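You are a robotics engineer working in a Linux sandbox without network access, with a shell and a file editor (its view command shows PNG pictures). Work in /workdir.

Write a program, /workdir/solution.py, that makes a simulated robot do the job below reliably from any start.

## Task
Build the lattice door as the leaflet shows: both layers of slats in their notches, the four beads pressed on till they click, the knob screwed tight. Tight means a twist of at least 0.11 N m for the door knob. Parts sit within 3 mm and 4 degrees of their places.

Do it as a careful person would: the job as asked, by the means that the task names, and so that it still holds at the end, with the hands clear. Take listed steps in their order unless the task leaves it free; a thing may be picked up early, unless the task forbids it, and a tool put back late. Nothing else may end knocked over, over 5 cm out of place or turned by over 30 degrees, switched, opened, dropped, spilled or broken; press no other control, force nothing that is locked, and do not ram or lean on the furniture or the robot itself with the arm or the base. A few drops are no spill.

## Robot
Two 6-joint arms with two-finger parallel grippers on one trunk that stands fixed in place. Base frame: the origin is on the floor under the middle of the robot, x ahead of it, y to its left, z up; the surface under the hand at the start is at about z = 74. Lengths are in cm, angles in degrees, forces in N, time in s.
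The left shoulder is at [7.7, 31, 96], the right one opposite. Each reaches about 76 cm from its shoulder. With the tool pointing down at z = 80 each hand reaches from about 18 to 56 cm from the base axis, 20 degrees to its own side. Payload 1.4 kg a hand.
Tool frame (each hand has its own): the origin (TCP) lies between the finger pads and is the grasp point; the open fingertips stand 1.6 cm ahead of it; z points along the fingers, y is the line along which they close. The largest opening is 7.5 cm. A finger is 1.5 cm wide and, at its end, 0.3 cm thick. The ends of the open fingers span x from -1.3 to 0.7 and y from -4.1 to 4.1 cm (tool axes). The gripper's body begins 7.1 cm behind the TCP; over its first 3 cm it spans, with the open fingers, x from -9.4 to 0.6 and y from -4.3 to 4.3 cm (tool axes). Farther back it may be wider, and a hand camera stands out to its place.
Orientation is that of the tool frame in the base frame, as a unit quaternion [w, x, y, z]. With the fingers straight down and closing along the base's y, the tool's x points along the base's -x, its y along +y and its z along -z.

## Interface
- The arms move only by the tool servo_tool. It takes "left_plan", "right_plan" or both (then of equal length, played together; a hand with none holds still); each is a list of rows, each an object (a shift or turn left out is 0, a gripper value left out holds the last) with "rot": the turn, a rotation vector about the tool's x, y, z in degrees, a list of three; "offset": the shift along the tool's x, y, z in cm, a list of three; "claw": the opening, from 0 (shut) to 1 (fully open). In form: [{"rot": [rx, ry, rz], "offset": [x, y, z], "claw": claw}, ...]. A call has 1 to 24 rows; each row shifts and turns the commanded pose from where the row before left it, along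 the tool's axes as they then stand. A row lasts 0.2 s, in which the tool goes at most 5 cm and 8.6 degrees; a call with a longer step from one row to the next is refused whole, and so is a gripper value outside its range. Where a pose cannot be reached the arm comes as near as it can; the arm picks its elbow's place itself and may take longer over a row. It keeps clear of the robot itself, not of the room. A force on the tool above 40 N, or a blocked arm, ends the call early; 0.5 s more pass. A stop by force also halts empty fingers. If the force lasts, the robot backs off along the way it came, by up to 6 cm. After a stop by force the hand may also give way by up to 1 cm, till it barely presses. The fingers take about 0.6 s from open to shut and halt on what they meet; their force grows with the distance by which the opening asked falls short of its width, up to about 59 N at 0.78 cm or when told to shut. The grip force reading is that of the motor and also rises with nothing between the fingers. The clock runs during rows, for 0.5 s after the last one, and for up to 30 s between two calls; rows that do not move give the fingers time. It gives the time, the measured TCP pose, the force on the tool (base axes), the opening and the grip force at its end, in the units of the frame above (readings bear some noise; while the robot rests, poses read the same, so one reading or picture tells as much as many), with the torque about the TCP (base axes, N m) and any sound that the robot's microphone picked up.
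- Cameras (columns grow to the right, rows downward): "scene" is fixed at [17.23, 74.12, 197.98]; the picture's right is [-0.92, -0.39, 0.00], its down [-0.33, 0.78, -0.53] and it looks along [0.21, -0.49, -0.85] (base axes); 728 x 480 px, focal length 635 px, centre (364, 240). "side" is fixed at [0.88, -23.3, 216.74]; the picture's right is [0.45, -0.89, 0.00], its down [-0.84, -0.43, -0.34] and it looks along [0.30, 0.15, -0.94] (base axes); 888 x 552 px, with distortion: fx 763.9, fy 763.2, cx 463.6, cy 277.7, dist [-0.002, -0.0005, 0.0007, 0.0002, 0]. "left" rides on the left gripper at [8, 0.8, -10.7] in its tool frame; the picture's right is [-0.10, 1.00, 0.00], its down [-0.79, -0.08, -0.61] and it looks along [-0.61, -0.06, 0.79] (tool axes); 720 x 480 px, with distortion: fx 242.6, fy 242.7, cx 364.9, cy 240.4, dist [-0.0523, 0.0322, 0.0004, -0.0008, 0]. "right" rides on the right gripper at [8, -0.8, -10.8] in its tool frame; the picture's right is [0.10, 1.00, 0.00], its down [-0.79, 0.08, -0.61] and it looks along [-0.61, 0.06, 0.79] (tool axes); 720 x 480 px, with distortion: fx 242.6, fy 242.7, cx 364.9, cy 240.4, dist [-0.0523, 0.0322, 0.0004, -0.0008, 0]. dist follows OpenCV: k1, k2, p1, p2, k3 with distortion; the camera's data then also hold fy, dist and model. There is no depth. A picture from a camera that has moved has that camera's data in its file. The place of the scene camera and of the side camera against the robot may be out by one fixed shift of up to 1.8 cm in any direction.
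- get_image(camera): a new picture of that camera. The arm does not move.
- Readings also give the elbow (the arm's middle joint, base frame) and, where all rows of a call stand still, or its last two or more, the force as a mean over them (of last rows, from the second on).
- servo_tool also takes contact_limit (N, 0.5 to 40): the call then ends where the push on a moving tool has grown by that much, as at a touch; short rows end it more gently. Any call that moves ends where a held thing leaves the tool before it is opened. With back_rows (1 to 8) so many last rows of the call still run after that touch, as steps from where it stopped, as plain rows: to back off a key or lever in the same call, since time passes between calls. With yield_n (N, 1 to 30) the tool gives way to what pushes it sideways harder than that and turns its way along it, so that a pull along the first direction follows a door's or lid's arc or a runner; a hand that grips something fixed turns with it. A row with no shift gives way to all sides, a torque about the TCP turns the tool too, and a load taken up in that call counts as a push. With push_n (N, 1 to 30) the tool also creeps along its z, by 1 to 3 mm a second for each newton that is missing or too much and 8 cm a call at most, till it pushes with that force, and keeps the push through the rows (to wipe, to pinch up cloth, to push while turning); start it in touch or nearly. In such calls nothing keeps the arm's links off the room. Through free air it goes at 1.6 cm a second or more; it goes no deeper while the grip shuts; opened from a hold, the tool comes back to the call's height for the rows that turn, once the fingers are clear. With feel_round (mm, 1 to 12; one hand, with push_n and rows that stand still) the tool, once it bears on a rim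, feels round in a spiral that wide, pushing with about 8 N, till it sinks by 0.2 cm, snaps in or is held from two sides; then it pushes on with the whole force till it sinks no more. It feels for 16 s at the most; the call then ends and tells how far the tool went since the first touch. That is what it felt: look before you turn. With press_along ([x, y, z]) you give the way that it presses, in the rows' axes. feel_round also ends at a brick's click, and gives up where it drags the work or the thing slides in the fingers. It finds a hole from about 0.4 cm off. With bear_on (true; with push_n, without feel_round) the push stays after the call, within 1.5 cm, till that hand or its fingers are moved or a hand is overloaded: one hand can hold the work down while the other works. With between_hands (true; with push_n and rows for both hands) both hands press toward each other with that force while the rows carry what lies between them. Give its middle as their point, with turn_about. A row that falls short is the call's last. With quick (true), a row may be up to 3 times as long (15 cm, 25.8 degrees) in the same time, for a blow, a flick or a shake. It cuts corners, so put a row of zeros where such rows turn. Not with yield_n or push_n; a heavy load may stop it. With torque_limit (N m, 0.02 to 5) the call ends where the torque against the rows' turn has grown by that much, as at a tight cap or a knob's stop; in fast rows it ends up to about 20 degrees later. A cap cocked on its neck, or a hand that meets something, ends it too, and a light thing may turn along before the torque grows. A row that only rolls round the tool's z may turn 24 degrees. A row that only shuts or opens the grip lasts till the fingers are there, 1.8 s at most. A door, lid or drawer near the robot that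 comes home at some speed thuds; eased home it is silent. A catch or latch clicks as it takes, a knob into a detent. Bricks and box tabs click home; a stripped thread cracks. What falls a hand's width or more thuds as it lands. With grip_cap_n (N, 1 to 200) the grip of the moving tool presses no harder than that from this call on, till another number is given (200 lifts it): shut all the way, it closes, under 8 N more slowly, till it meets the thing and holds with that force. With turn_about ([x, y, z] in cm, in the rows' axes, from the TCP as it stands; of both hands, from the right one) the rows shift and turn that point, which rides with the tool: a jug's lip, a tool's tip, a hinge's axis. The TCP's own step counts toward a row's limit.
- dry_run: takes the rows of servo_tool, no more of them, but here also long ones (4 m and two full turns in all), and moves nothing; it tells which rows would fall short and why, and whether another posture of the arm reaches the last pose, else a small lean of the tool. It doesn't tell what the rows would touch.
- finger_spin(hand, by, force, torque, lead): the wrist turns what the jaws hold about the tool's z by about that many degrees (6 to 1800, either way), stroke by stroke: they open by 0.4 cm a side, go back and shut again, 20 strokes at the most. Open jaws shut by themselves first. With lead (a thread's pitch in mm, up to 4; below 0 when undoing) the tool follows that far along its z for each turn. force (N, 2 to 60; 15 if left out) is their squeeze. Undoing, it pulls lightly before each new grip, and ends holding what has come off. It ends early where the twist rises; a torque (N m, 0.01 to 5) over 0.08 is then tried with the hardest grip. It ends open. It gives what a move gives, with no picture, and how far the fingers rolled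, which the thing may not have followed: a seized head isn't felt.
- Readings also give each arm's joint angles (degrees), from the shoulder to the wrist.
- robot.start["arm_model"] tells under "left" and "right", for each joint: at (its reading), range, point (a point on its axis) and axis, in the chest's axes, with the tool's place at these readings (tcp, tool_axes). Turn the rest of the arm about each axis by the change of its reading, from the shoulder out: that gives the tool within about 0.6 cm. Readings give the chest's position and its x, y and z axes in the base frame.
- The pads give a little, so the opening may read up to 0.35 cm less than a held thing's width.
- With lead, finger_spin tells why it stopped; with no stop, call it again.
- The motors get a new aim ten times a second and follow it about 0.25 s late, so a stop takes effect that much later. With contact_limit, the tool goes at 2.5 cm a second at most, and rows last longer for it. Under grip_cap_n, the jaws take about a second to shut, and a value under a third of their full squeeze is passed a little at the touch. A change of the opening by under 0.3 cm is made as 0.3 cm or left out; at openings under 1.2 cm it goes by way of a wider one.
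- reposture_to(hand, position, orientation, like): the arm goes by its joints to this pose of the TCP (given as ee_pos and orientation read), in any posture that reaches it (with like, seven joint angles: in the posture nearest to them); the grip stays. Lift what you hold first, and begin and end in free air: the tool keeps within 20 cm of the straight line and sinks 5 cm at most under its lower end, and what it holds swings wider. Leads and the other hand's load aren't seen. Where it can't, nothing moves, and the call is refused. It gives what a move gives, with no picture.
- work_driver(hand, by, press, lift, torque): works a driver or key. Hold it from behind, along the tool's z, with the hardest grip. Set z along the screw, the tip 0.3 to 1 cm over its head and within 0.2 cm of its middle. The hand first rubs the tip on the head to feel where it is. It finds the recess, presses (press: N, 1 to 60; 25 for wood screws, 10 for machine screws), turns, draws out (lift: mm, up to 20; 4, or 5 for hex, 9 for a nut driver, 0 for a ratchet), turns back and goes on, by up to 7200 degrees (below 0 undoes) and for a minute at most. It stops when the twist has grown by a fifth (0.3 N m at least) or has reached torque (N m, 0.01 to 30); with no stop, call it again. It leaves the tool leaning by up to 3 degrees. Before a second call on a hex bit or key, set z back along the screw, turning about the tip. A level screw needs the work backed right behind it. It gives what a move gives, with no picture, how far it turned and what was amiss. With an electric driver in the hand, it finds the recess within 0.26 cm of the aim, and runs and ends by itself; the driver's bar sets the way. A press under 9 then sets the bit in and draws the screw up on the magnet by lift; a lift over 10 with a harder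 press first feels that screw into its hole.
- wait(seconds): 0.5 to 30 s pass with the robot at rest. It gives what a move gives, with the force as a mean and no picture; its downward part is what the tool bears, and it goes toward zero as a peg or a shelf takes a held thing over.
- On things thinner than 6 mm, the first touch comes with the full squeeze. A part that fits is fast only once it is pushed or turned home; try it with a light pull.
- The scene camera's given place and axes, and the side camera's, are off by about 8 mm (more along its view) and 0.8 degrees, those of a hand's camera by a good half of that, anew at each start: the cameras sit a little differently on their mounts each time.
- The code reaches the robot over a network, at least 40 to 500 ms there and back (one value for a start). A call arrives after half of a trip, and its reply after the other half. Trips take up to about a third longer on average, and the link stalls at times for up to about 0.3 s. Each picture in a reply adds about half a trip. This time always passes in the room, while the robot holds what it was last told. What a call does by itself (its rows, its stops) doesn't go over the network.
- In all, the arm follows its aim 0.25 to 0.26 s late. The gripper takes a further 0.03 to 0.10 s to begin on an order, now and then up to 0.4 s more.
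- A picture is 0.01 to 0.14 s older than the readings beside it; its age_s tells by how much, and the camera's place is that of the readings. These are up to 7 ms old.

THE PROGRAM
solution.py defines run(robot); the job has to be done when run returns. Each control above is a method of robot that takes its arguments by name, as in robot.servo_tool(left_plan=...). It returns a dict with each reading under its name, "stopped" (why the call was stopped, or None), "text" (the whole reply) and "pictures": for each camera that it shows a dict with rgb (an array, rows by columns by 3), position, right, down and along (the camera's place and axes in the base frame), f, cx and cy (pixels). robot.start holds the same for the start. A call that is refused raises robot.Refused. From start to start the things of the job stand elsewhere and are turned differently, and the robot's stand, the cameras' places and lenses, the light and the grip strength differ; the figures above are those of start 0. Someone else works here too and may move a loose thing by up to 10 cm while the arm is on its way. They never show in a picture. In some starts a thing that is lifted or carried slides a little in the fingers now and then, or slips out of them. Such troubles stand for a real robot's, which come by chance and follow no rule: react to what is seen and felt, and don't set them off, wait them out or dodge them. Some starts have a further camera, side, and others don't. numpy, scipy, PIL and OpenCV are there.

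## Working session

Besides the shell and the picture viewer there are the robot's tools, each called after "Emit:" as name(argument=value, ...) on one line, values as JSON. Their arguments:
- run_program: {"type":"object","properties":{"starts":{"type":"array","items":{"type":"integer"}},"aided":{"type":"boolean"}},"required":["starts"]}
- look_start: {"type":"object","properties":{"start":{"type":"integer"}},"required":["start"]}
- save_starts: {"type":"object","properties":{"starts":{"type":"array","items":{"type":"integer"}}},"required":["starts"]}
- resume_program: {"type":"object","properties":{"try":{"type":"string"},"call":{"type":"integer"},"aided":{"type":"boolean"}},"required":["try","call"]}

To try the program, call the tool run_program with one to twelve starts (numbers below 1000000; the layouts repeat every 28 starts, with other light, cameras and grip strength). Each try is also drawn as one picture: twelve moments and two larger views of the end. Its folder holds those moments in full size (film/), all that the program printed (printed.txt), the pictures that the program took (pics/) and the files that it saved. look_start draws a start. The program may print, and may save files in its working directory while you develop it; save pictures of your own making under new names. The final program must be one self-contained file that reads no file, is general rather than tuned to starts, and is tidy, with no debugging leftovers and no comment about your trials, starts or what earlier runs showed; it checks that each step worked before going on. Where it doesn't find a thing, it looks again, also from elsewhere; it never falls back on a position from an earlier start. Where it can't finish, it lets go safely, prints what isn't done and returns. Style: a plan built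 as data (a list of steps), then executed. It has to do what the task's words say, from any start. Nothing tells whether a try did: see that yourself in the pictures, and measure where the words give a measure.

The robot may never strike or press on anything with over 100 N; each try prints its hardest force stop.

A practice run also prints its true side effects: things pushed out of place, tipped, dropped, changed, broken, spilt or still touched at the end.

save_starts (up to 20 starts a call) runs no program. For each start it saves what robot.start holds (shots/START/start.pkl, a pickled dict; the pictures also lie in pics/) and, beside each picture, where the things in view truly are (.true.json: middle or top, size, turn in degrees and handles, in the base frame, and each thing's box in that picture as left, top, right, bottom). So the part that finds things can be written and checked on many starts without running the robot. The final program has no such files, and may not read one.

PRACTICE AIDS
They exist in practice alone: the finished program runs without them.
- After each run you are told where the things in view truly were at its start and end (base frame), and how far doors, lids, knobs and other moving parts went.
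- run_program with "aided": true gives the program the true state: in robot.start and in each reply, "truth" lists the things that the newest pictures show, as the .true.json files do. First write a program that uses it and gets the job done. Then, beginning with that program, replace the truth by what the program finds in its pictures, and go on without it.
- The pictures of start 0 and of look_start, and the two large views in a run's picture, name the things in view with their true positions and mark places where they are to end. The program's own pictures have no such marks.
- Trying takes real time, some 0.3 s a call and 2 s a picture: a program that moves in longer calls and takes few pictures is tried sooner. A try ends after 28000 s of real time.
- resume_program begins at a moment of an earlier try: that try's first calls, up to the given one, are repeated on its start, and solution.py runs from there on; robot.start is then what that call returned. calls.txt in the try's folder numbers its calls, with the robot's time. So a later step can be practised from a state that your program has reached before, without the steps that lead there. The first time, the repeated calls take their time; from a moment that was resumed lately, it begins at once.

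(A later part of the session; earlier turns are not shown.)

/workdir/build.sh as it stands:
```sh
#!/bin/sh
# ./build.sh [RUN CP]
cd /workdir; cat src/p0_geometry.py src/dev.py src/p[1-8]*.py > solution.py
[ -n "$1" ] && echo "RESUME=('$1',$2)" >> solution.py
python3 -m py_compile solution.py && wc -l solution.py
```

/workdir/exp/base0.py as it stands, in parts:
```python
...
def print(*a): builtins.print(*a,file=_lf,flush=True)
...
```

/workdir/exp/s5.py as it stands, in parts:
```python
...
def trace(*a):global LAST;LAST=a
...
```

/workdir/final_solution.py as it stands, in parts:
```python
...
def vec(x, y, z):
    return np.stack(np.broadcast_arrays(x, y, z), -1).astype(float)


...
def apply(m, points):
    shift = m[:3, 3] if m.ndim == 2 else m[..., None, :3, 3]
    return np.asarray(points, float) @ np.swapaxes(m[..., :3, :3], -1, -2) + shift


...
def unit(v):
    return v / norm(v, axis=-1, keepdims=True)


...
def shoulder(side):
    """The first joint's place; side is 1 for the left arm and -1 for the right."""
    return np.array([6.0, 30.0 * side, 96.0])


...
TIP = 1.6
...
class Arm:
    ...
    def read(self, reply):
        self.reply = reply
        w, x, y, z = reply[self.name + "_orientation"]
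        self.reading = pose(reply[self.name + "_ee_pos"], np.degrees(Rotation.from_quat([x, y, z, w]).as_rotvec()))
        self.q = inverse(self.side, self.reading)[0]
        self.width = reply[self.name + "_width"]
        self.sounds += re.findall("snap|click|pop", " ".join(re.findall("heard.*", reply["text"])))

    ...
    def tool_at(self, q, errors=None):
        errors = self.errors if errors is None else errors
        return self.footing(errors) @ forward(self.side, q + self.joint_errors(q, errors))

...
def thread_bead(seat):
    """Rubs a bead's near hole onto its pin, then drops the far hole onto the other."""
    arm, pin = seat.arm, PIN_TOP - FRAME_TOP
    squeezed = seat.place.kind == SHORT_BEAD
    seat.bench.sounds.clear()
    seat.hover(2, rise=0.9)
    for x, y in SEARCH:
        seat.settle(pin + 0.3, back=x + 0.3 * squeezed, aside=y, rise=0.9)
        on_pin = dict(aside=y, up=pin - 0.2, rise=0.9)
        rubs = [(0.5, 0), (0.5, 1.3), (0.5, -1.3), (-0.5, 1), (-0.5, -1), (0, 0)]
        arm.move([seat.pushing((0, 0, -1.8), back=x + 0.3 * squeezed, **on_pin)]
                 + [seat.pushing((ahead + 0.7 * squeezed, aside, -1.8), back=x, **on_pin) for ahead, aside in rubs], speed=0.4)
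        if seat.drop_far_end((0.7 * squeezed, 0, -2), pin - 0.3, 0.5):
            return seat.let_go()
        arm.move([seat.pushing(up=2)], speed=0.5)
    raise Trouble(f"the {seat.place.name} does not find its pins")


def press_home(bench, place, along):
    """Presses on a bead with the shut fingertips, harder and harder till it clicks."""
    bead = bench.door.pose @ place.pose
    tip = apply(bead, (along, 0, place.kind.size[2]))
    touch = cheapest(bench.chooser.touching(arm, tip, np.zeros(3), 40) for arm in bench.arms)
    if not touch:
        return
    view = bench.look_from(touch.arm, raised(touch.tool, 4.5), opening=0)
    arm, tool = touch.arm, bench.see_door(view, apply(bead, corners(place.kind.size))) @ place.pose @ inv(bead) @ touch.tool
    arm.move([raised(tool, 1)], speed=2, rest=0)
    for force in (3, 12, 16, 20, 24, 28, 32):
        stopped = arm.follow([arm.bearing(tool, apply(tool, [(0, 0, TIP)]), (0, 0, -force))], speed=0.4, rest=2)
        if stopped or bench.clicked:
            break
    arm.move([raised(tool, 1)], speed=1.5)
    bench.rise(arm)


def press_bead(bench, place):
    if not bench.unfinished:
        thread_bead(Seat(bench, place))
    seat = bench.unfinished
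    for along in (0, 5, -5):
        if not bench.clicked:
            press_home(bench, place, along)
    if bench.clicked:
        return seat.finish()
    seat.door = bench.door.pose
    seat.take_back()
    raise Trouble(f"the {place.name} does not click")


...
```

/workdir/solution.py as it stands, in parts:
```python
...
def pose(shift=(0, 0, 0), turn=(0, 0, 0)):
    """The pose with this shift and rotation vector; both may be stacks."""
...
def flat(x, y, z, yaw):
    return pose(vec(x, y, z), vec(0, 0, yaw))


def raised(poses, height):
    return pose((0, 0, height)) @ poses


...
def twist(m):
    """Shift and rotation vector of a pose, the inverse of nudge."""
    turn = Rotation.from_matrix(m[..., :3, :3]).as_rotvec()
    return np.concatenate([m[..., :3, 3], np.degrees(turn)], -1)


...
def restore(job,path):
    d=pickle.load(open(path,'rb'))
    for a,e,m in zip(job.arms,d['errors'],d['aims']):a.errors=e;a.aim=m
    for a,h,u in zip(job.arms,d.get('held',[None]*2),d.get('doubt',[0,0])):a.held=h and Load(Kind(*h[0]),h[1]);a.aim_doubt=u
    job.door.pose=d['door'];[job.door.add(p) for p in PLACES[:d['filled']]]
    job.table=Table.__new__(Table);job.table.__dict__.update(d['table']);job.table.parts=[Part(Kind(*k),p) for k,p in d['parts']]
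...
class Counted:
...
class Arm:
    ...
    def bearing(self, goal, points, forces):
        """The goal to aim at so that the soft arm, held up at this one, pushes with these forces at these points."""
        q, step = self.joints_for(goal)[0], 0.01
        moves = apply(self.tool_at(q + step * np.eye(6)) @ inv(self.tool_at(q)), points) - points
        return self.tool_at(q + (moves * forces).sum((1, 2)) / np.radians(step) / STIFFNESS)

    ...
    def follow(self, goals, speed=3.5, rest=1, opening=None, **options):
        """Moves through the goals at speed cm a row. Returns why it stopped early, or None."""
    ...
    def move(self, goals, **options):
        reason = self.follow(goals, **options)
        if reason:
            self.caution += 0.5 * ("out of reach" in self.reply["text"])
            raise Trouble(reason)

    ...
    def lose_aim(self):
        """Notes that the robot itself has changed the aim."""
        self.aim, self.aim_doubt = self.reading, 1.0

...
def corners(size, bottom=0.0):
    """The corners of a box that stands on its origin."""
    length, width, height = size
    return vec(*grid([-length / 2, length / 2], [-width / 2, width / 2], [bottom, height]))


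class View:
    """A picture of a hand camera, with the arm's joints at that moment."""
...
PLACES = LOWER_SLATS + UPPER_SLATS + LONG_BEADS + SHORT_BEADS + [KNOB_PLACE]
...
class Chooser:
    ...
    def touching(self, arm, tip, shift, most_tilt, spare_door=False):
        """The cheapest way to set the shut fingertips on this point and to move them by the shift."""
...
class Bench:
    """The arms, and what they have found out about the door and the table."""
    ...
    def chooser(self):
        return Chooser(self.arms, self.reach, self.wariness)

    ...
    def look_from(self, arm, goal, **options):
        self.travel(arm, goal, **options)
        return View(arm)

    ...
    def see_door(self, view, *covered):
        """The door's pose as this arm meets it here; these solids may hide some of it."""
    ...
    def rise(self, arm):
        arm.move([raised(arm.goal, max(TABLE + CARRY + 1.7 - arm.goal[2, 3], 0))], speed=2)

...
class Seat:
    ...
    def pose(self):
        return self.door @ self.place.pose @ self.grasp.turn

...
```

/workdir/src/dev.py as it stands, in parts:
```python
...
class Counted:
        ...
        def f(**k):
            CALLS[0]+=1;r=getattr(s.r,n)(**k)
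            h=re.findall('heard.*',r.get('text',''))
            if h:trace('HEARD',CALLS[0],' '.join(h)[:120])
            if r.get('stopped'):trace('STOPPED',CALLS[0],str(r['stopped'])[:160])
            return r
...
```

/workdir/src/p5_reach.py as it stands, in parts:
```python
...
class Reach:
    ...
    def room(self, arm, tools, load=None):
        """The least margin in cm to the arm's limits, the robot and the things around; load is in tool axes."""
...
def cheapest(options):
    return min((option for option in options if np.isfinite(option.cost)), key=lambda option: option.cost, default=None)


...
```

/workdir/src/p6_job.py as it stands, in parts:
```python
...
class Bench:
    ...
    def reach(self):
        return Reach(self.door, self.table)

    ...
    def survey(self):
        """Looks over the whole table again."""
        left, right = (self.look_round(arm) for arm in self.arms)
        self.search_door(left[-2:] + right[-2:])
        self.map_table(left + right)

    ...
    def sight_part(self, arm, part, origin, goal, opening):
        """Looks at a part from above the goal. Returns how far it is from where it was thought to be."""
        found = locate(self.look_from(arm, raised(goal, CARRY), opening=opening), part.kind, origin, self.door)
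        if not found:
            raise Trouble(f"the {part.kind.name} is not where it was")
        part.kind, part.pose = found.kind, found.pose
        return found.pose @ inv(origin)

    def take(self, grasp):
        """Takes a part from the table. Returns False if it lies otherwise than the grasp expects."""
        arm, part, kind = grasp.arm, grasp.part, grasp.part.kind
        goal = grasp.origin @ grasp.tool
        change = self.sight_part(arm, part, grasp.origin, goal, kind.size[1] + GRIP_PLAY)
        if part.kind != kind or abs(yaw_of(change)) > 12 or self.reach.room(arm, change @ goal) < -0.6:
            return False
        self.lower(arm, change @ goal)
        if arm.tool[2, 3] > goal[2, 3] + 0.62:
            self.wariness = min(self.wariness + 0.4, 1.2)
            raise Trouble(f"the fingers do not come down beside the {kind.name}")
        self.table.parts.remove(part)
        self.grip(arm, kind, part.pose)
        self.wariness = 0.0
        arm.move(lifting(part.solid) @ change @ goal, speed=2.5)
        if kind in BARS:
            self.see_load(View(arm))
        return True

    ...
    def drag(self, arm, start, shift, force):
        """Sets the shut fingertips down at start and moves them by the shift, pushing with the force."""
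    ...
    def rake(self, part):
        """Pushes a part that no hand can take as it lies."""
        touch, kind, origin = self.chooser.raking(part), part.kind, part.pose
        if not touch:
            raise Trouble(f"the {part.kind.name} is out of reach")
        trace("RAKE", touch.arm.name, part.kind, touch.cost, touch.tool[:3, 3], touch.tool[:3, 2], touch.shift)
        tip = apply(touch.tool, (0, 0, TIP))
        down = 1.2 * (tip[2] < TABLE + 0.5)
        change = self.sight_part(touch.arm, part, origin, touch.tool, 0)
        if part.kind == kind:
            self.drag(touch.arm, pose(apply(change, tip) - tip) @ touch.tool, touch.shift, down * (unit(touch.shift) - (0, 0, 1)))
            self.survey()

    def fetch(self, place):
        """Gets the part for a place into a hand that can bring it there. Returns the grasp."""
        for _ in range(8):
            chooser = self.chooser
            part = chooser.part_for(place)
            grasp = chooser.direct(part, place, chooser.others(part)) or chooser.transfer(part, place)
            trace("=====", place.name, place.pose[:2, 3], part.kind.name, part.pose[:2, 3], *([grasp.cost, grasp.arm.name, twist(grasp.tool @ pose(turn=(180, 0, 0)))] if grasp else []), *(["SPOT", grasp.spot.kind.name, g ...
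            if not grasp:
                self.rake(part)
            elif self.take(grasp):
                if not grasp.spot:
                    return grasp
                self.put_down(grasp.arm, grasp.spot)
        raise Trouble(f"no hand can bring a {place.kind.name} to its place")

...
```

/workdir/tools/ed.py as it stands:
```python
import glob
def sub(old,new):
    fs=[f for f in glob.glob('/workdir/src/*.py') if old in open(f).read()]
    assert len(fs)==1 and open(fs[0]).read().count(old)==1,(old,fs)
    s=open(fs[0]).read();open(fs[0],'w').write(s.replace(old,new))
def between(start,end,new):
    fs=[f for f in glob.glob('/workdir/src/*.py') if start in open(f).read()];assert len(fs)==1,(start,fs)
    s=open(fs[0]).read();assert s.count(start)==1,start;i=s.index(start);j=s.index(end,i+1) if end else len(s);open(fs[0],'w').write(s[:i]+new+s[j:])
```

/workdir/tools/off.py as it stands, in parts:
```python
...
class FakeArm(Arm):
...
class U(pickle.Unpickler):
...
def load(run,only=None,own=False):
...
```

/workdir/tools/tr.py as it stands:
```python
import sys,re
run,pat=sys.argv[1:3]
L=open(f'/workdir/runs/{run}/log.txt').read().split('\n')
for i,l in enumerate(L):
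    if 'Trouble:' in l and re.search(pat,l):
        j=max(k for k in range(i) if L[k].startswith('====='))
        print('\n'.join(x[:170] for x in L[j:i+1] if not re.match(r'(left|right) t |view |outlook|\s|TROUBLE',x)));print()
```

```bash
cd /workdir; cat > exp/bd2.py <<'E'
exec(open('/workdir/tools/off.py').read())
import os
num=lambda s:[float(x) for x in re.findall(r'-?\d+\.?\d*',s)]
R=[]
for run in sorted(f[:-10] for f in glob.glob('/workdir/runs/0[45]*/views.pkl')):
    V={};f=open(run+'/views.pkl','rb')
    while True:
        try:d=U(f).load();V[d['number']]=d
        except EOFError:break
    row=[]
    for seg in open(run+'/log.txt').read().split('=====')[1:]:
        if not re.match(r' (long|short) bead',seg) or '\npress 3 ' not in seg:continue
        pre,post=seg.split('\npress 3 ',1);post='press 3 '+post.split('\npress 3 ')[0]
        n=int(re.findall(r'view (\d+)',pre)[-1]);d=V[n];a=FakeArm(d['name']);a.errors=d['errors'];T=a.tool_at(d['q'])
        pr=[l for l in post.split('\n') if l.startswith('press ')];ok='snap' in pr[-1]
        r=norm((T[:3,3]-shoulder(a.side))[:2]);lean=d['q'][1:4].sum()
        w=T[:3,3]+TIP*T[:3,2];J=apply(a.tool_at(d['q']+0.01*np.eye(6))@inv(T),w[None])[:,0]-w;lev=J[:,2]/np.radians(0.01)
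        F=int(pr[-1].split()[1])
        row.append('%s%s r%2.0f L%3.0f q6%4.0f lev%5.1f%5.1f%5.1f F%d%s'%(seg[1],d['name'][0],r,180-lean,d['q'][5],*lev[3:],F,' ' if ok else '!'))
        R.append((seg[1]=='l',r,180-lean,lev[3],F,ok))
    if row and run[-12:-9] in('051','053'):print(run[-3:],' | '.join(row))
R=np.array(R,float)
for k in (1,0):
  for lo,hi in ((0,32),(32,38),(38,44),(44,50),(50,70)):
    s=R[(R[:,0]==k)&(R[:,1]>=lo)&(R[:,1]<hi)&(R[:,5]>0)]
    if len(s):print(k,lo,hi,len(s),s[:,4].mean().round(1),s[:,4].std().round(1),s[:,2].mean().round(),s[:,3].mean().round(1))
E
python3 exp/bd2.py
```

```text
324 ll r37 L  5 q6  -5 lev  0.8 -0.0  0.0 F20  | ll r52 L 17 q6  -4 lev -4.6 -0.1  0.0 F20  | sr r43 L  9 q6   0 lev  0.8  0.0 -0.0 F16  | sl r38 L  5 q6  -4 lev  0.8  0.1 -0.0 F16 
325 ll r53 L 22 q6  -4 lev -6.4 -0.2  0.0 F20  | ll r38 L  5 q6  -5 lev  0.8 -0.0  0.0 F20  | sl r40 L  5 q6  -4 lev  0.8  0.1 -0.0 F12  | sr r41 L  7 q6   2 lev  0.6  0.1 -0.0 F16 
326 lr r49 L 14 q6   1 lev -1.1 -0.1  0.0 F24  | lr r32 L 10 q6   1 lev  0.8 -0.0 -0.0 F20  | sr r46 L 10 q6   1 lev  0.7 -0.1  0.0 F20  | sr r37 L 10 q6   1 lev  0.7  0.1 -0.0 F12 
327 lr r38 L  7 q6   1 lev  0.8  0.1 -0.0 F20  | ll r46 L  8 q6   5 lev  0.6  0.1 -0.0 F24  | sr r50 L 16 q6   1 lev -2.9 -0.0  0.0 F32! | sr r51 L 16 q6   1 lev -3.0 -0.0  0.0 F28  | sr r34 L  8 q6   1 lev  0.6 -0.0  0.0 F12 
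328 lr r50 L 15 q6  -2 lev -2.6  0.0 -0.0 F20  | lr r33 L  8 q6  -2 lev  0.7 -0.0 -0.0 F20  | sl r47 L  8 q6   1 lev  0.7  0.0  0.0 F16  | sr r37 L  7 q6  -2 lev  0.7 -0.0 -0.0 F16 
329 lr r53 L 23 q6  -0 lev -6.4 -0.0  0.0 F20  | lr r36 L  7 q6  -0 lev  0.9 -0.0  0.0 F20  | sl r46 L  7 q6  -1 lev  0.7  0.0 -0.0 F16  | sr r40 L  7 q6   0 lev  0.7  0.1 -0.0 F16 
330 ll r41 L  7 q6  -2 lev  0.7  0.1 -0.0 F20  | lr r40 L  7 q6   1 lev  0.9  0.0 -0.0 F20  | sl r37 L  7 q6  -3 lev  0.7 -0.0  0.0 F16  | sr r54 L 24 q6   1 lev -6.2 -0.0  0.0 F12 
331 lr r49 L 16 q6  -3 lev -2.6 -0.0  0.0 F20  | lr r32 L  9 q6  -2 lev  0.8 -0.0  0.0 F20  | sr r47 L  9 q6  -3 lev  0.6 -0.0  0.0 F16  | sr r37 L  9 q6  -2 lev  0.6 -0.0 -0.0 F16 
332 lr r56 L 30 q6   0 lev -8.1  0.0  0.0 F20  | ll r40 L  6 q6  -2 lev  0.7 -0.0  0.0 F20  | sl r42 L  5 q6  -1 lev  0.9 -0.1  0.0 F16  | sr r43 L 10 q6   0 lev  0.8 -0.0  0.0 F16 
333 ll r54 L 26 q6   1 lev -6.2 -0.0  0.0 F24  | ll r36 L 11 q6   1 lev  0.7 -0.1  0.0 F24  | sl r41 L 11 q6   1 lev  0.7 -0.1  0.0 F20  | sr r46 L  6 q6   0 lev  0.7  0.1 -0.0 F16 
334 ll r46 L 10 q6   2 lev  0.7 -0.0  0.0 F24  | lr r40 L  8 q6   0 lev  0.7 -0.0  0.0 F20  | sl r40 L 10 q6   2 lev  0.7 -0.1  0.0 F16  | sr r54 L 25 q6   0 lev -6.5 -0.1  0.0 F16 
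335 lr r37 L  9 q6   2 lev  0.8  0.0 -0.0 F24  | ll r40 L  8 q6   1 lev  0.7 -0.1  0.0 F20  | sr r50 L 17 q6   1 lev -2.7 -0.1  0.0 F24  | sl r40 L  8 q6   1 lev  0.7 -0.0  0.0 F16 
336 lr r54 L 26 q6   1 lev -6.7 -0.1  0.0 F24  | lr r39 L 10 q6   2 lev  0.7 -0.1  0.0 F20  | sl r46 L 13 q6  -0 lev  0.5 -0.0 -0.0 F16  | sr r41 L 10 q6   2 lev  0.6  0.0 -0.0 F16 
337 ll r53 L 25 q6   0 lev -4.6  0.0  0.0 F24  | lr r41 L 11 q6   1 lev  0.6  0.0 -0.0 F20  | sl r40 L 13 q6   1 lev  0.6 -0.0 -0.0 F16  | sr r43 L 10 q6   1 lev  0.7  0.1 -0.0 F16 
338 ll r40 L 10 q6  -2 lev  0.8 -0.1  0.0 F24  | ll r55 L 26 q6  -2 lev -6.3  0.1 -0.0 F20  | sr r44 L  9 q6   6 lev  0.7  0.1 -0.0 F16  | sl r42 L 10 q6  -2 lev  0.8 -0.0 -0.0 F12 
339 ll r39 L  9 q6  -2 lev  0.7 -0.0  0.0 F20  | lr r42 L  7 q6   1 lev  0.7  0.0  0.0 F20  | sr r40 L  7 q6  -0 lev  0.7 -0.0  0.0 F16  | sl r52 L 21 q6  -3 lev -4.8 -0.1  0.0 F32! | sl r52 L 21 q6  -3 lev -4.7  0.0 -0.0 F24 
340 lr r55 L 29 q6   5 lev -6.4  0.0  0.0 F24  | ll r40 L  9 q6  -0 lev  0.8 -0.0  0.0 F20  | sl r40 L  9 q6   0 lev  0.7  0.0 -0.0 F16  | sr r42 L 13 q6   5 lev  0.7 -0.0 -0.0 F16 
341 lr r48 L 13 q6  -1 lev -0.9  0.0 -0.0 F20  | lr r29 L  9 q6  -0 lev  0.7 -0.1  0.0 F20  | sr r43 L  9 q6  -0 lev  0.7 -0.1  0.0 F16  | sr r37 L  9 q6  -1 lev  0.7 -0.0  0.0 F16 
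342 lr r51 L 18 q6   2 lev -2.7 -0.0  0.0 F20  | lr r34 L 11 q6   3 lev  0.7 -0.1  0.0 F32! | lr r34 L 10 q6   3 lev  0.8 -0.0  0.0 F32! | lr r34 L 10 q6   2 lev  0.7 -0.0  0.0 F20  | sl r48 L 10 q6   1 lev  0.7 -0.0 -0.0 F16  | sr r39 L 10 q6   2 lev  0.7  0.1 -0.0 F16 
343 lr r52 L 21 q6  -3 lev -4.6 -0.1  0.0 F20  | lr r36 L  9 q6  -3 lev  0.8 -0.1  0.0 F20  | sl r44 L  9 q6   2 lev  0.6  0.1 -0.0 F16  | sr r39 L  9 q6  -3 lev  0.6  0.0 -0.0 F16 
344 lr r54 L 26 q6  -1 lev -8.0 -0.1  0.0 F20  | lr r38 L  6 q6  -2 lev  0.8 -0.1  0.0 F20  | sl r45 L 10 q6   0 lev  0.7 -0.0  0.0 F16  | sr r42 L  6 q6  -1 lev  0.7 -0.0  0.0 F16 
345 lr r36 L  6 q6   1 lev  0.6 -0.1  0.0 F20  | lr r52 L 18 q6   2 lev -4.6 -0.1  0.0 F20  | sr r38 L  6 q6   2 lev  0.7  0.1 -0.0 F16  | sl r43 L 10 q6   2 lev  0.7  0.0 -0.0 F16 
346 ll r42 L 11 q6   0 lev  0.7  0.0 -0.0 F20  | lr r53 L 11 q6 -86 lev -2.9  4.5 -0.6 F24  | sr r39 L 12 q6  -1 lev  0.7 -0.1  0.0 F16  | sl r42 L 10 q6   0 lev  0.8  0.0 -0.0 F32! | sl r42 L 10 q6   0 lev  0.7  0.1 -0.0 F16 
347 lr r49 L 11 q6   1 lev -2.7 -0.1  0.0 F20  | lr r33 L  4 q6   0 lev  0.7  0.0  0.0 F20  | sl r41 L 12 q6   0 lev  0.7 -0.1  0.0 F16  | sr r36 L  4 q6   2 lev  0.7  0.1 -0.0 F12 
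1 0 32 3 20.0 0.0 9.0 0.7
1 32 38 23 20.3 1.1 8.0 0.8
1 38 44 29 20.3 1.0 8.0 0.7
1 44 50 14 21.1 1.8 12.0 -1.2
1 50 70 29 21.1 1.8 23.0 -5.6
0 32 38 17 14.6 1.9 8.0 0.7
0 38 44 52 15.5 1.7 9.0 0.7
0 44 50 20 16.4 3.1 9.0 0.7
0 50 70 9 19.6 5.1 21.0 -4.8
```

```bash
cd /workdir; cat > exp/s8.py <<'E'
exec(open('/workdir/tools/off.py').read())
ims=[]
for run,cp in (('053_start339',14),('051_start327',13)):
    T=open(f'/workdir/runs/{run}/log.txt').read().split(f'CHECKPOINT {cp} ')[1].split('CHECKPOINT')[0]
    ns=[int(re.findall(r'view (\d+)',p)[-1]) for p in T.split('\npress 3 ')[:-1]]
    arms,views=load('/workdir/runs/'+run,only=ns,own=True);print(ns)
    ims.append(np.hstack([cv2.resize(v.rgb[90:330,245:485,::-1],None,fx=1.7,fy=1.7,interpolation=cv2.INTER_CUBIC) for v in views[:4]]))
cv2.imwrite('/workdir/v/a.png',(255*(np.vstack(ims)/255)**0.7).astype(np.uint8))
E
python3 exp/s8.py
```

```text
[164, 165, 166, 182]
[120, 121, 122, 138]
```

View /workdir/v/a.png

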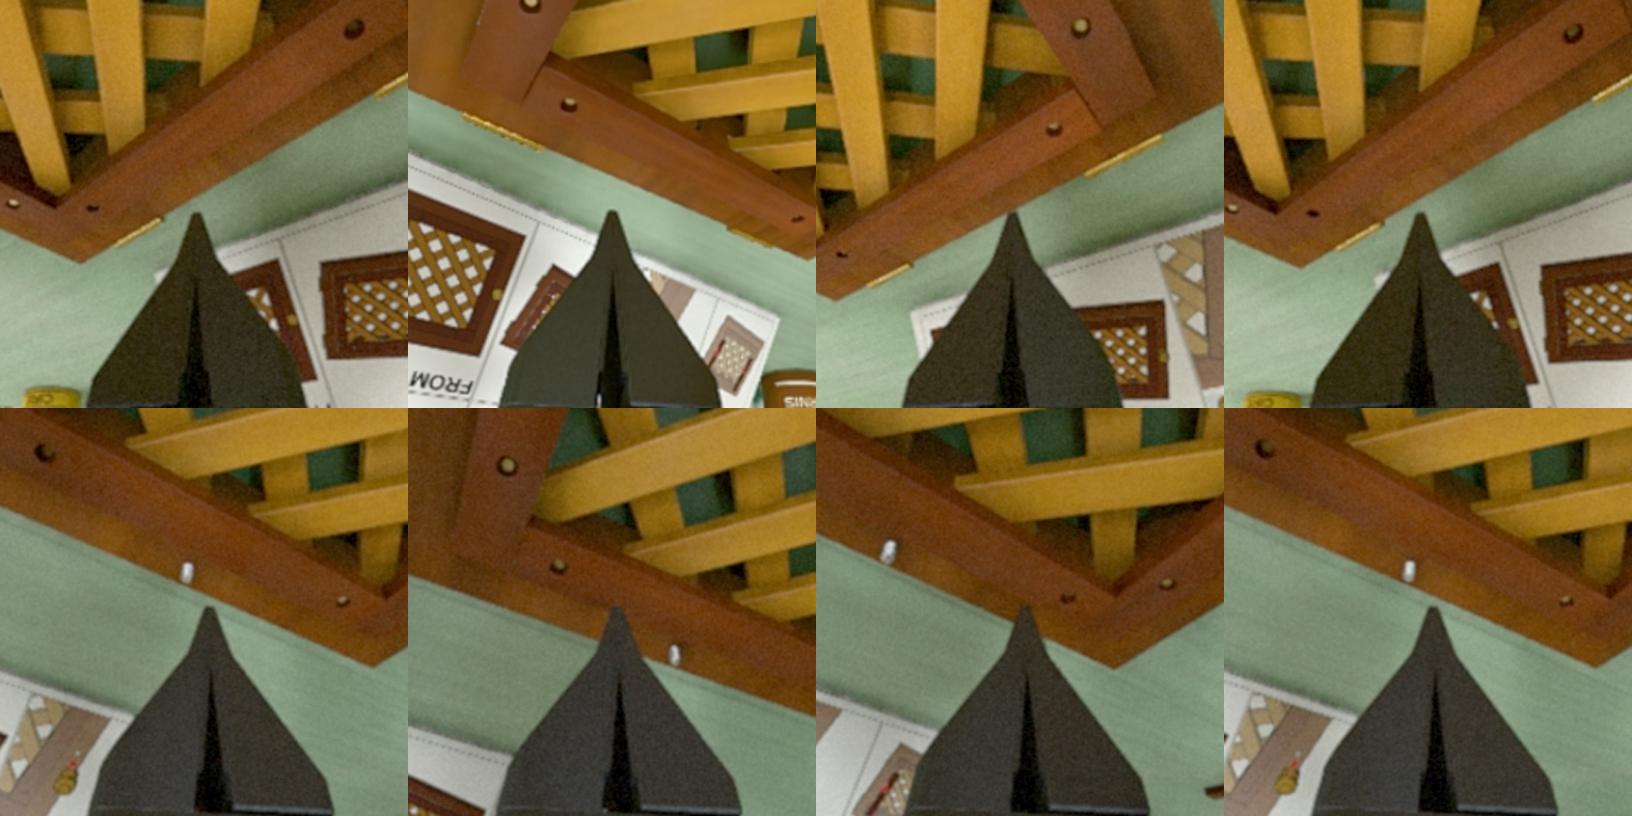

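```bash
cd /workdir; awk '/CHECKPOINT 14/{p=1} p' runs/053_start339/log.txt | grep -B6 -A5 "^view 164" | cut -c1-150; grep -n "get_image" runs/053_start339/calls.txt | sed -n 163,165p; sed -n 640,652p runs/053_start339/calls.txt
```

```text
left t 1169 at [51.14  4.82 78.61] lag [ 0.94 -0.59  1.68] [-1.98 -2.02  1.15] w 2.28 
far swayed 2 [-0.01  0.04  0.01 -0.01  0.06  0.01]
left t 1170 at [51.2   4.74 78.72] lag [ 0.33 -0.21  0.7 ] [-0.49 -0.55  0.25] w 2.28 
left t 1172 at [51.22  4.92 78.5 ] lag [ 0.36 -0.03  0.48] [-0.63 -0.65  0.03] w 3.48 
left t 1173 at [50.81  4.94 82.22] lag [-0.06 -0.02 -0.48] [ 0.37 -0.06 -0.28] w 3.48 
left t 1176 at [50.96  3.   83.87] lag [ 0.08 -0.05  0.27] [ 0.37 -0.52  0.14] w 0.00 
view 164 left
door fit 0.75 522 [-0.01  0.07  0.08  0.05 -0.01  0.19]
left t 1178 at [50.95  3.03 80.5 ] lag [ 0.08 -0.12  0.32] [ 0.09 -0.09  0.1 ] w 0.00 
left t 1180 at [50.67  3.2  79.58] lag [ 0.7  -0.47  1.74] [-0.07 -1.94  0.25] w 0.00 
press 3 [ 0.06 -0.06 -0.44  0.04  0.64  0.21] [-2.4, 2.0, 3.9] []
left t 1184 at [50.53  3.25 79.27] lag [ 3.47 -2.1   5.17] [-0.35 -9.73  0.49] w 0.00 
637:637 1149.5 s get_image
650:650 1176.3 s get_image
663:663 1205.7 s get_image
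640 1153.2 s servo_tool
641 1154.3 s servo_tool
642 1159.8 s servo_tool
643 1161.7 s servo_tool
644 1163.6 s servo_tool
645 1169.1 s servo_tool
646 1170.4 s servo_tool
647 1171.5 s servo_tool
648 1173.0 s servo_tool
649 1176.1 s servo_tool
650 1176.3 s get_image
651 1177.5 s servo_tool
652 1180.0 s servo_tool
```

```bash
cd /workdir; cat > exp/press_x.py <<'E'

def run(robot):
    bench=Bench(Counted(robot));restore(bench,'/workdir/runs/053_start339/cp_14.pkl')
    for a in bench.arms:a.lose_aim()
    place=PLACES[13];arm=bench.arms[0]
    bead = bench.door.pose @ place.pose
    bench.see_door(View(arm), apply(bead, corners(place.kind.size)))
    bead = bench.door.pose @ place.pose
    tip = apply(bead, (0, 0, place.kind.size[2]))
    touch = bench.chooser.touching(arm, tip, np.zeros(3), 40)
    view = bench.look_from(arm, raised(touch.tool, 4.5), opening=0)
    tool = bench.see_door(view, apply(bead, corners(place.kind.size))) @ place.pose @ inv(bead) @ touch.tool
    def tr():
        T=arm.reply.get('truth') or []
        f=[t for t in T if t['name']=='door frame'][0];F=flat(*f['centre'][:2],74,f['yaw'])@pose((-.35,0,0))@place.pose
        t=min([t for t in T if t['name']=='short bead'],key=lambda t:norm(t['centre']-F[:3,3]))
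        return apply(inv(F),t['centre']),t['yaw'],t['tilt'],t['foot_top_z'],f['centre'],f['yaw']
    arm.move([raised(tool, 1)], speed=2, rest=0);print(*tr())
    def push(f):return arm.bearing(tool, apply(tool, [(0, 0, TIP)]), f)
    for force in (3, 12, 16, 20, 24, 28):
        stopped = arm.follow([push((0, 0, -force))], speed=0.4, rest=2)
        print(force, twist(inv(tool) @ arm.tool), arm.reply[arm.name + "_ft_force"], bench.sounds,*tr())
        if stopped or bench.clicked:break
        if force>=WIG:
            for d in ((0,1,0),(0,-1,0),(1,0,0),(-1,0,0)):
                stopped = arm.follow([push(AMP*bead[:3,:3]@d+(0, 0, -force))], speed=0.4, rest=2)
                print('  ',d, twist(inv(tool) @ arm.tool), arm.reply[arm.name + "_ft_force"], bench.sounds,*tr())
                if stopped or bench.clicked:break
        if stopped or bench.clicked:break
    arm.move([raised(tool, 1)], speed=1.5);print(*tr())
    bench.rise(arm)
E
./build.sh; cat exp/press_x.py >> solution.py; echo "WIG,AMP=20,3" >> solution.py
```

```text
2036 solution.py
```

Emit:
resume_program(try="053_start339", call=650, aided=true)

```text
start 339: the program ran to its end; ended at 1196 s after 11 calls; force stops 0; side effects: none; picture: runs/054_start339/film.png
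truly, at the start (base frame, cm): door frame middle [45.2, 2.6, 75.8], turned 3.0 degrees; long slat middle [42.2, 23.0, 74.4], turned -6.0 degrees; medium slat middle [37.7, 29.6, 74.4], turned 2.0 degrees; medium slat middle [44.6, 34.6, 74.4], turned -3.0 degrees; short slat middle [39.3, 55.2, 74.4], turned 73.0 degrees; short slat middle [59.6, 39.6, 74.4], turned -72.0 degrees; long slat middle [48.4, -21.7, 74.4], turned 10.0 degrees; medium slat middle [32.9, -30.3, 74.4], turned -170.0 degrees; medium slat middle [24.8, 4.5, 74.4], turned 102.0 degrees; short slat middle [25.8, -15.2, 74.4], turned -84.0 degrees; short slat middle [59.8, -30.1, 74.4], turned -24.0 degrees; long bead middle [36.1, 45.3, 74.5], turned -1.0 degrees; short bead middle [55.5, 51.3, 74.5], turned 101.0 degrees; long bead middle [43.3, -48.5, 74.5], turned -5.0 degrees; short bead middle [47.6, -38.1, 74.5], turned -78.0 degrees; door knob middle [27.8, 39.0, 75.2], turned 53.0 degrees
truly, at the end (base frame, cm): door frame middle [41.8, 2.3, 75.8], turned 4.0 degrees; long slat middle [41.4, 2.2, 76.1], turned -41.0 degrees; medium slat middle [38.4, 4.8, 75.2], turned 49.0 degrees; medium slat middle [44.1, 5.2, 76.1], turned -41.0 degrees; short slat middle [36.3, -3.8, 76.1], turned -41.0 degrees; short slat middle [46.7, 8.4, 76.1], turned -41.0 degrees; long slat middle [41.5, 2.2, 75.2], turned 49.0 degrees; medium slat middle [38.8, -0.8, 76.1], turned 139.0 degrees; medium slat middle [44.5, -0.4, 75.2], turned 49.0 degrees; short slat middle [35.4, 7.5, 75.2], turned 49.0 degrees; short slat middle [47.6, -3.0, 75.2], turned 49.0 degrees; long bead middle [40.8, 12.2, 77.1], turned 4.0 degrees; short bead middle [51.5, 3.0, 77.1], turned 4.0 degrees; long bead middle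 [42.2, -7.7, 77.1], turned 4.0 degrees; short bead middle [31.5, 1.5, 77.1], turned 4.0 degrees; door knob middle [27.8, 39.0, 75.2], turned 53.0 degrees
[ 0.07 -0.03  0.7 ] 4.0 0 [76.8, 77.8] [41.8, 2.3, 75.8] 4.0
3 [ 0.08  0.13 -0.42 -0.31  0.65 -0.12] [6.5, -3.9, 4.0] [] [0.08 0.07 0.7 ] 4.0 1 [76.7, 77.9] [41.8, 2.3, 75.8] 4.0
12 [ 0.34  0.02 -0.19 -0.37  0.89 -0.11] [1.4, -0.1, 14.4] [] [0.08 0.07 0.6 ] 4.0 6 [76.6, 77.9] [41.8, 2.3, 75.8] 4.0
16 [ 0.46  0.02 -0.09 -0.29  1.12 -0.  ] [-0.9, 0.4, 17.5] [] [0.08 0.07 0.6 ] 4.0 6 [76.6, 77.9] [41.8, 2.3, 75.8] 4.0
20 [ 0.63  0.07 -0.02 -0.37  1.37 -0.13] [1.3, 0.3, 19.4] [] [0.08 0.07 0.6 ] 4.0 6 [76.6, 77.9] [41.8, 2.3, 75.8] 4.0
   (0, 1, 0) [ 0.44  0.31 -0.02 -1.01  1.18 -0.13] [-3.2, 0.1, 20.0] ['snap'] [-0.02  0.08  0.6 ] 4.0 2 [76.6, 77.7] [41.8, 2.3, 75.8] 4.0
[-0.02  0.08  0.5 ] 4.0 0 [76.6, 77.6] [41.8, 2.3, 75.8] 4.0
```

```bash
cd /workdir; sed -i 's/^    def tr():/    tool=tool@pose((-SH,0,0))\n    def tr():/' exp/press_x.py; ./build.sh; cat exp/press_x.py >> solution.py; echo "WIG,AMP,SH=99,3,0.35" >> solution.py
```

```text
2036 solution.py
```

Emit:
resume_program(try="053_start339", call=650, aided=true)

```text
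start 339: the program ran to its end; ended at 1190 s after 8 calls; force stops 0; side effects: none; picture: runs/055_start339/film.png
truly, at the start (base frame, cm): door frame middle [45.2, 2.6, 75.8], turned 3.0 degrees; long slat middle [42.2, 23.0, 74.4], turned -6.0 degrees; medium slat middle [37.7, 29.6, 74.4], turned 2.0 degrees; medium slat middle [44.6, 34.6, 74.4], turned -3.0 degrees; short slat middle [39.3, 55.2, 74.4], turned 73.0 degrees; short slat middle [59.6, 39.6, 74.4], turned -72.0 degrees; long slat middle [48.4, -21.7, 74.4], turned 10.0 degrees; medium slat middle [32.9, -30.3, 74.4], turned -170.0 degrees; medium slat middle [24.8, 4.5, 74.4], turned 102.0 degrees; short slat middle [25.8, -15.2, 74.4], turned -84.0 degrees; short slat middle [59.8, -30.1, 74.4], turned -24.0 degrees; long bead middle [36.1, 45.3, 74.5], turned -1.0 degrees; short bead middle [55.5, 51.3, 74.5], turned 101.0 degrees; long bead middle [43.3, -48.5, 74.5], turned -5.0 degrees; short bead middle [47.6, -38.1, 74.5], turned -78.0 degrees; door knob middle [27.8, 39.0, 75.2], turned 53.0 degrees
truly, at the end (base frame, cm): door frame middle [41.8, 2.3, 75.8], turned 4.0 degrees; long slat middle [41.4, 2.2, 76.1], turned -41.0 degrees; medium slat middle [38.4, 4.8, 75.2], turned 49.0 degrees; medium slat middle [44.1, 5.2, 76.1], turned -41.0 degrees; short slat middle [36.3, -3.8, 76.1], turned -41.0 degrees; short slat middle [46.7, 8.4, 76.1], turned -41.0 degrees; long slat middle [41.5, 2.2, 75.2], turned 49.0 degrees; medium slat middle [38.8, -0.8, 76.1], turned 139.0 degrees; medium slat middle [44.5, -0.4, 75.2], turned 49.0 degrees; short slat middle [35.4, 7.5, 75.2], turned 49.0 degrees; short slat middle [47.6, -3.0, 75.2], turned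 49.0 degrees; long bead middle [40.8, 12.2, 77.1], turned 4.0 degrees; short bead middle [51.5, 3.0, 77.1], turned 4.0 degrees; long bead middle [42.2, -7.7, 77.1], turned 4.0 degrees; short bead middle [31.5, 1.5, 77.1], turned 4.0 degrees; door knob middle [27.8, 39.0, 75.2], turned 53.0 degrees
[ 0.07 -0.03  0.7 ] 4.0 0 [76.8, 77.8] [41.8, 2.3, 75.8] 4.0
3 [ 0.18  0.12 -0.36 -0.46  0.57 -0.13] [2.4, -0.6, 4.2] [] [0.08 0.07 0.7 ] 4.0 1 [76.7, 77.8] [41.8, 2.3, 75.8] 4.0
12 [ 0.42  0.04 -0.09 -0.47  1.04 -0.15] [1.1, 0.1, 12.8] ['snap'] [-0.02  0.08  0.6 ] 4.0 2 [76.6, 77.7] [41.8, 2.3, 75.8] 4.0
[-0.02  0.08  0.5 ] 4.0 0 [76.6, 77.6] [41.8, 2.3, 75.8] 4.0
```

```bash
cd /workdir; sed -i 's/^WIG,AMP,SH=.*/WIG,AMP,SH=99,3,0.8/' solution.py
```

```text
(no output)
```

Emit:
resume_program(try="053_start339", call=650, aided=true)

```text
start 339: the program ran to its end; ended at 1192 s after 9 calls; force stops 0; side effects: none; picture: runs/056_start339/film.png
truly, at the start (base frame, cm): door frame middle [45.2, 2.6, 75.8], turned 3.0 degrees; long slat middle [42.2, 23.0, 74.4], turned -6.0 degrees; medium slat middle [37.7, 29.6, 74.4], turned 2.0 degrees; medium slat middle [44.6, 34.6, 74.4], turned -3.0 degrees; short slat middle [39.3, 55.2, 74.4], turned 73.0 degrees; short slat middle [59.6, 39.6, 74.4], turned -72.0 degrees; long slat middle [48.4, -21.7, 74.4], turned 10.0 degrees; medium slat middle [32.9, -30.3, 74.4], turned -170.0 degrees; medium slat middle [24.8, 4.5, 74.4], turned 102.0 degrees; short slat middle [25.8, -15.2, 74.4], turned -84.0 degrees; short slat middle [59.8, -30.1, 74.4], turned -24.0 degrees; long bead middle [36.1, 45.3, 74.5], turned -1.0 degrees; short bead middle [55.5, 51.3, 74.5], turned 101.0 degrees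; long bead middle [43.3, -48.5, 74.5], turned -5.0 degrees; short bead middle [47.6, -38.1, 74.5], turned -78.0 degrees; door knob middle [27.8, 39.0, 75.2], turned 53.0 degrees
truly, at the end (base frame, cm): door frame middle [41.8, 2.3, 75.8], turned 4.0 degrees; long slat middle [41.4, 2.2, 76.1], turned -41.0 degrees; medium slat middle [38.4, 4.8, 75.2], turned 49.0 degrees; medium slat middle [44.1, 5.2, 76.1], turned -41.0 degrees; short slat middle [36.3, -3.8, 76.1], turned -41.0 degrees; short slat middle [46.7, 8.4, 76.1], turned -41.0 degrees; long slat middle [41.5, 2.2, 75.2], turned 49.0 degrees; medium slat middle [38.8, -0.8, 76.1], turned 139.0 degrees; medium slat middle [44.5, -0.4, 75.2], turned 49.0 degrees; short slat middle [35.4, 7.5, 75.2], turned 49.0 degrees; short slat middle [47.6, -3.0, 75.2], turned 49.0 degrees; long bead middle [40.8, 12.2, 77.1], turned 4.0 degrees; short bead middle [51.5, 3.0, 77.1], turned 4.0 degrees; long bead middle [42.2, -7.7, 77.1], turned 4.0 degrees; short bead middle [31.5, 1.5, 77.1], turned 4.0 degrees; door knob middle [27.8, 39.0, 75.2], turned 53.0 degrees
[ 0.07 -0.03  0.7 ] 4.0 0 [76.8, 77.8] [41.8, 2.3, 75.8] 4.0
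3 [ 0.24  0.02 -0.26 -0.01  0.56  0.17] [8.9, -4.3, 2.8] [] [0.08 0.07 0.7 ] 4.0 0 [76.7, 77.8] [41.8, 2.3, 75.8] 4.0
12 [ 0.47  0.03 -0.01 -0.15  0.94  0.21] [1.8, -0.7, 13.3] [] [0.08 0.07 0.6 ] 4.0 1 [76.7, 77.8] [41.8, 2.3, 75.8] 4.0
16 [ 0.59  0.08  0.14 -0.12  1.17  0.06] [-0.5, 0.0, 15.6] ['snap'] [-0.02  0.08  0.5 ] 4.0 0 [76.6, 77.6] [41.8, 2.3, 75.8] 4.0
[-0.02  0.08  0.5 ] 4.0 0 [76.6, 77.6] [41.8, 2.3, 75.8] 4.0
```

```bash
cd /workdir; cat > /tmp/e.py <<'E'
exec(open('/workdir/tools/ed.py').read())
between('def press_home(','def press_bead(','''# The pushes on a bead, in its axes; those to the sides right it where it has rolled on its pins.
PUSHES = [(0, 0, -force) for force in (3, 12, 16)] + [(0, aside, -force) for force in (20, 24, 28) for aside in (0, 3, -3)]


def press_home(bench, place, along):
    """Presses on a bead with the lower edge of the shut fingertips, harder and harder till it clicks."""
    bead = bench.door.pose @ place.pose
    tip = apply(bead, (along, 0, place.kind.size[2]))
    touch = cheapest(bench.chooser.touching(arm, tip, np.zeros(3), 40) for arm in bench.arms)
    if not touch:
        return
    arm, uphill = touch.arm, touch.tool[2, :2] / (norm(touch.tool[2, :2]) + 0.05)
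    view = bench.look_from(arm, raised(touch.tool, 4.5), opening=0)
    seen = bench.see_door(view, apply(bead, corners(place.kind.size))) @ place.pose
    tool = seen @ inv(bead) @ touch.tool @ pose(0.6 * vec(*uphill, 0))
    arm.move([raised(tool, 1)], speed=2, rest=0)
    for push in PUSHES:
        stopped = arm.follow([arm.bearing(tool, apply(tool, [(0, 0, TIP)]), bead[:3, :3] @ push)], speed=0.4, rest=2)
        trace("press", -push[2], twist(inv(tool) @ arm.tool), arm.reply[arm.name + "_ft_force"], bench.sounds, push[1])
        if stopped or bench.clicked:
            break
    arm.move([raised(tool, 1)], speed=1.5)
    bench.rise(arm)


''')
sub('pin - 0.3, 0.5):','pin - 0.3, 0.39):')
between('        change = self.sight_part(touch.arm, part, origin, touch.tool, 0)','    def fetch(','''        start = pose(apply(self.sight_part(touch.arm, part, origin, touch.tool, 0), tip) - tip) @ touch.tool
        if part.kind == kind and self.reach.room(touch.arm, start) > -0.3:
            self.drag(touch.arm, start, touch.shift, down * (unit(touch.shift) - (0, 0, 1)))
            self.survey()

''')
sub('self.reach.room(arm, change @ goal) < -0.6','self.reach.room(arm, change @ goal) < -0.35')
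E
python3 /tmp/e.py; python3 tools/tr.py 053_start340 notches | cut -c1-130;python3 tools/tr.py 053_start347 'notches|come down' | cut -c1-130; python3 tools/tr.py 053_start345 missed | cut -c1-130; python3 tools/tr.py 053_start344 'not where' | cut -c1-130;  grep -B14 "TROUBLE bring" runs/053_start339/log.txt | cut -c1-150
```

```text
===== upper medium slat [2.83 2.83] medium slat [ 24.22 -26.88] 2.63 right [ 3.41  0.    1.72 -0.   10.   -0.  ]
bar fit [0.99, 0.36] [-0.1   0.18  0.    0.    0.   -0.94]
load fit 0.97 [-0.08  0.02  0.32] gain 0.01 [-0.11  0.22  1.79]
load fit 0.77 [ 0.01 -0.01  0.19] gain 0.13 [ 0.52 -1.09 -9.21]
door fit 0.78 709 [-0.14 -0.23 -0.04 -0.02  0.    0.2 ]
settled [-0.2   0.03 -0.03 -0.2   0.04  0.07]
near end [ 0.06  0.1  -0.07  0.11  0.04  1.37]
far on rim [ 0.1  -0.02 -0.19  0.12 -0.09  0.65]
far swayed 2 [-0.02 -0.11  0.12 -0.02 -0.22  0.07]
door fit 0.79 750 [ 0.16  0.11 -0.06  0.21 -0.11 -0.26]
door fit 0.69 609 [ 0.06  0.09 -0.07  0.44  0.16 -0.05]
CHECK [(100, 0.52), (100, 0.16)] [0.01 0.04 0.19 0.12]
<run_path>.Trouble: the upper medium slat does not lie in its notches

===== lower short slat [-5.66  5.66] short slat [47.61 47.74] 1.47 left [-0.49  0.    1.72 -0.   15.   -0.  ]
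bar fit [1.0, 0.36] [0.03 0.14 0.   0.   0.   0.1 ]
load fit 0.95 [0.04 0.09 0.41] gain 0.02 [0.1  0.18 0.07]
load fit 0.99 [-0.01 -0.01  0.28] gain 0.00 [-0.03 -0.04  0.46]
door fit 0.74 623 [ 0.03  0.13  0.04  0.05 -0.1  -0.19]
settled [-0.12 -0.08  0.16 -0.12 -0.    0.2 ]
near end [-0.04 -0.09  0.94  0.05 -0.08  2.47]
far on rim [-0.04 -0.03 -0.34  0.08 -0.05  1.46]
far swayed 2 [-0.04 -0.05 -0.23 -0.04 -0.02 -0.2 ]
door fit 0.79 250 [ 0.01 -0.05  0.06  0.44 -0.34 -0.06]
door fit 0.84 840 [ 0.1  -0.01  0.04  0.18  0.11  0.2 ]
CHECK [(87, 0.59), (87, 1.0)] [0.07 0.01 0.   0.07]
<run_path>.Trouble: the lower short slat does not lie in its notches

===== upper long slat [0. 0.] long slat [ 43.83 -24.51] 0.89 right [ 7.3   0.    1.72 -0.    5.   -0.  ]
bar fit [0.95, 0.41] [ 0.01  0.08  0.    0.    0.   -0.46]
<run_path>.Trouble: the fingers do not come down beside the long slat

===== upper short slat [-5.66 -5.66] short slat [ 62.78 -34.7 ] 3.73 right [ 0.6   0.    1.72 -0.   30.   -0.  ]
bar fit [0.93, 0.36] [-0.17  0.02  0.    0.    0.    0.3 ]
<run_path>.Trouble: the fingers missed the short slat

===== upper short slat [-5.66 -5.66] short slat [73.77 24.76]
RAKE left Kind(name='short slat', size=(12.6, 1.8, 0.9)) 39.02 [70.25 19.66 75.33] [ 0.63 -0.1  -0.77] [-2.52  4.4   0.  ]
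bar fit [0.01, -0.09] [-0.03  0.02  0.    0.    0.    0.84]
<run_path>.Trouble: the short slat is not where it was

found short slat [59.7 39.7] 108.00 gain 0.93 red 0.57 free 1.00
knobs [(11.8, array([28.06, 39.24]))]
knob fit lying knob [ -0.15  -0.08 233.16] contrast 1.66 [1179, 1113, 1675, 1674, 1676, 1881, 1881, 1882]
door [44.82  2.6 ] 3.44 [array([ 0.91,  0.9 , -0.04,  0.54,  2.17,  2.73,  0.38,  0.3 , -0.4 , -0.52, -0.03, -0.22,  0.73,  0.53, -0.2 , -0.74,  0.12,
CHECKPOINT 0 call 53 t 86.90
IN THE WAY medium slat [24.63  4.67]
left t 96 at [28.19 44.94 94.89] lag [ 0.19 -0.05 -0.11] [ 0.04 -0.13  0.22] w 7.50 
right t 100 at [25.26  1.33 82.99] lag [-0.08 -0.01  0.27] [0.04 0.02 0.26] w 2.90 
view 26 right
bar fit [0.94, 0.4] [ 0.2   0.04  0.    0.    0.   -0.1 ]
right t 102 at [25.39  1.24 77.51] lag [-0.02  0.09  0.29] [ 0.13 -0.21  0.  ] w 2.90 
right t 104 at [25.44  1.23 75.94] lag [0.03 0.08 0.22] [ 0.2  -0.12 -0.  ] w 2.90 
right t 104 at [25.41  1.25 75.89] lag [-0.    0.11  0.17] [ 0.21 -0.29 -0.09] w 0.00 
right t 106 at [25.37  1.16 75.84] lag [-0.04  0.02  0.12] [ 0.03 -0.14 -0.08] w 2.90 
TROUBLE bring the frame within reach 
```

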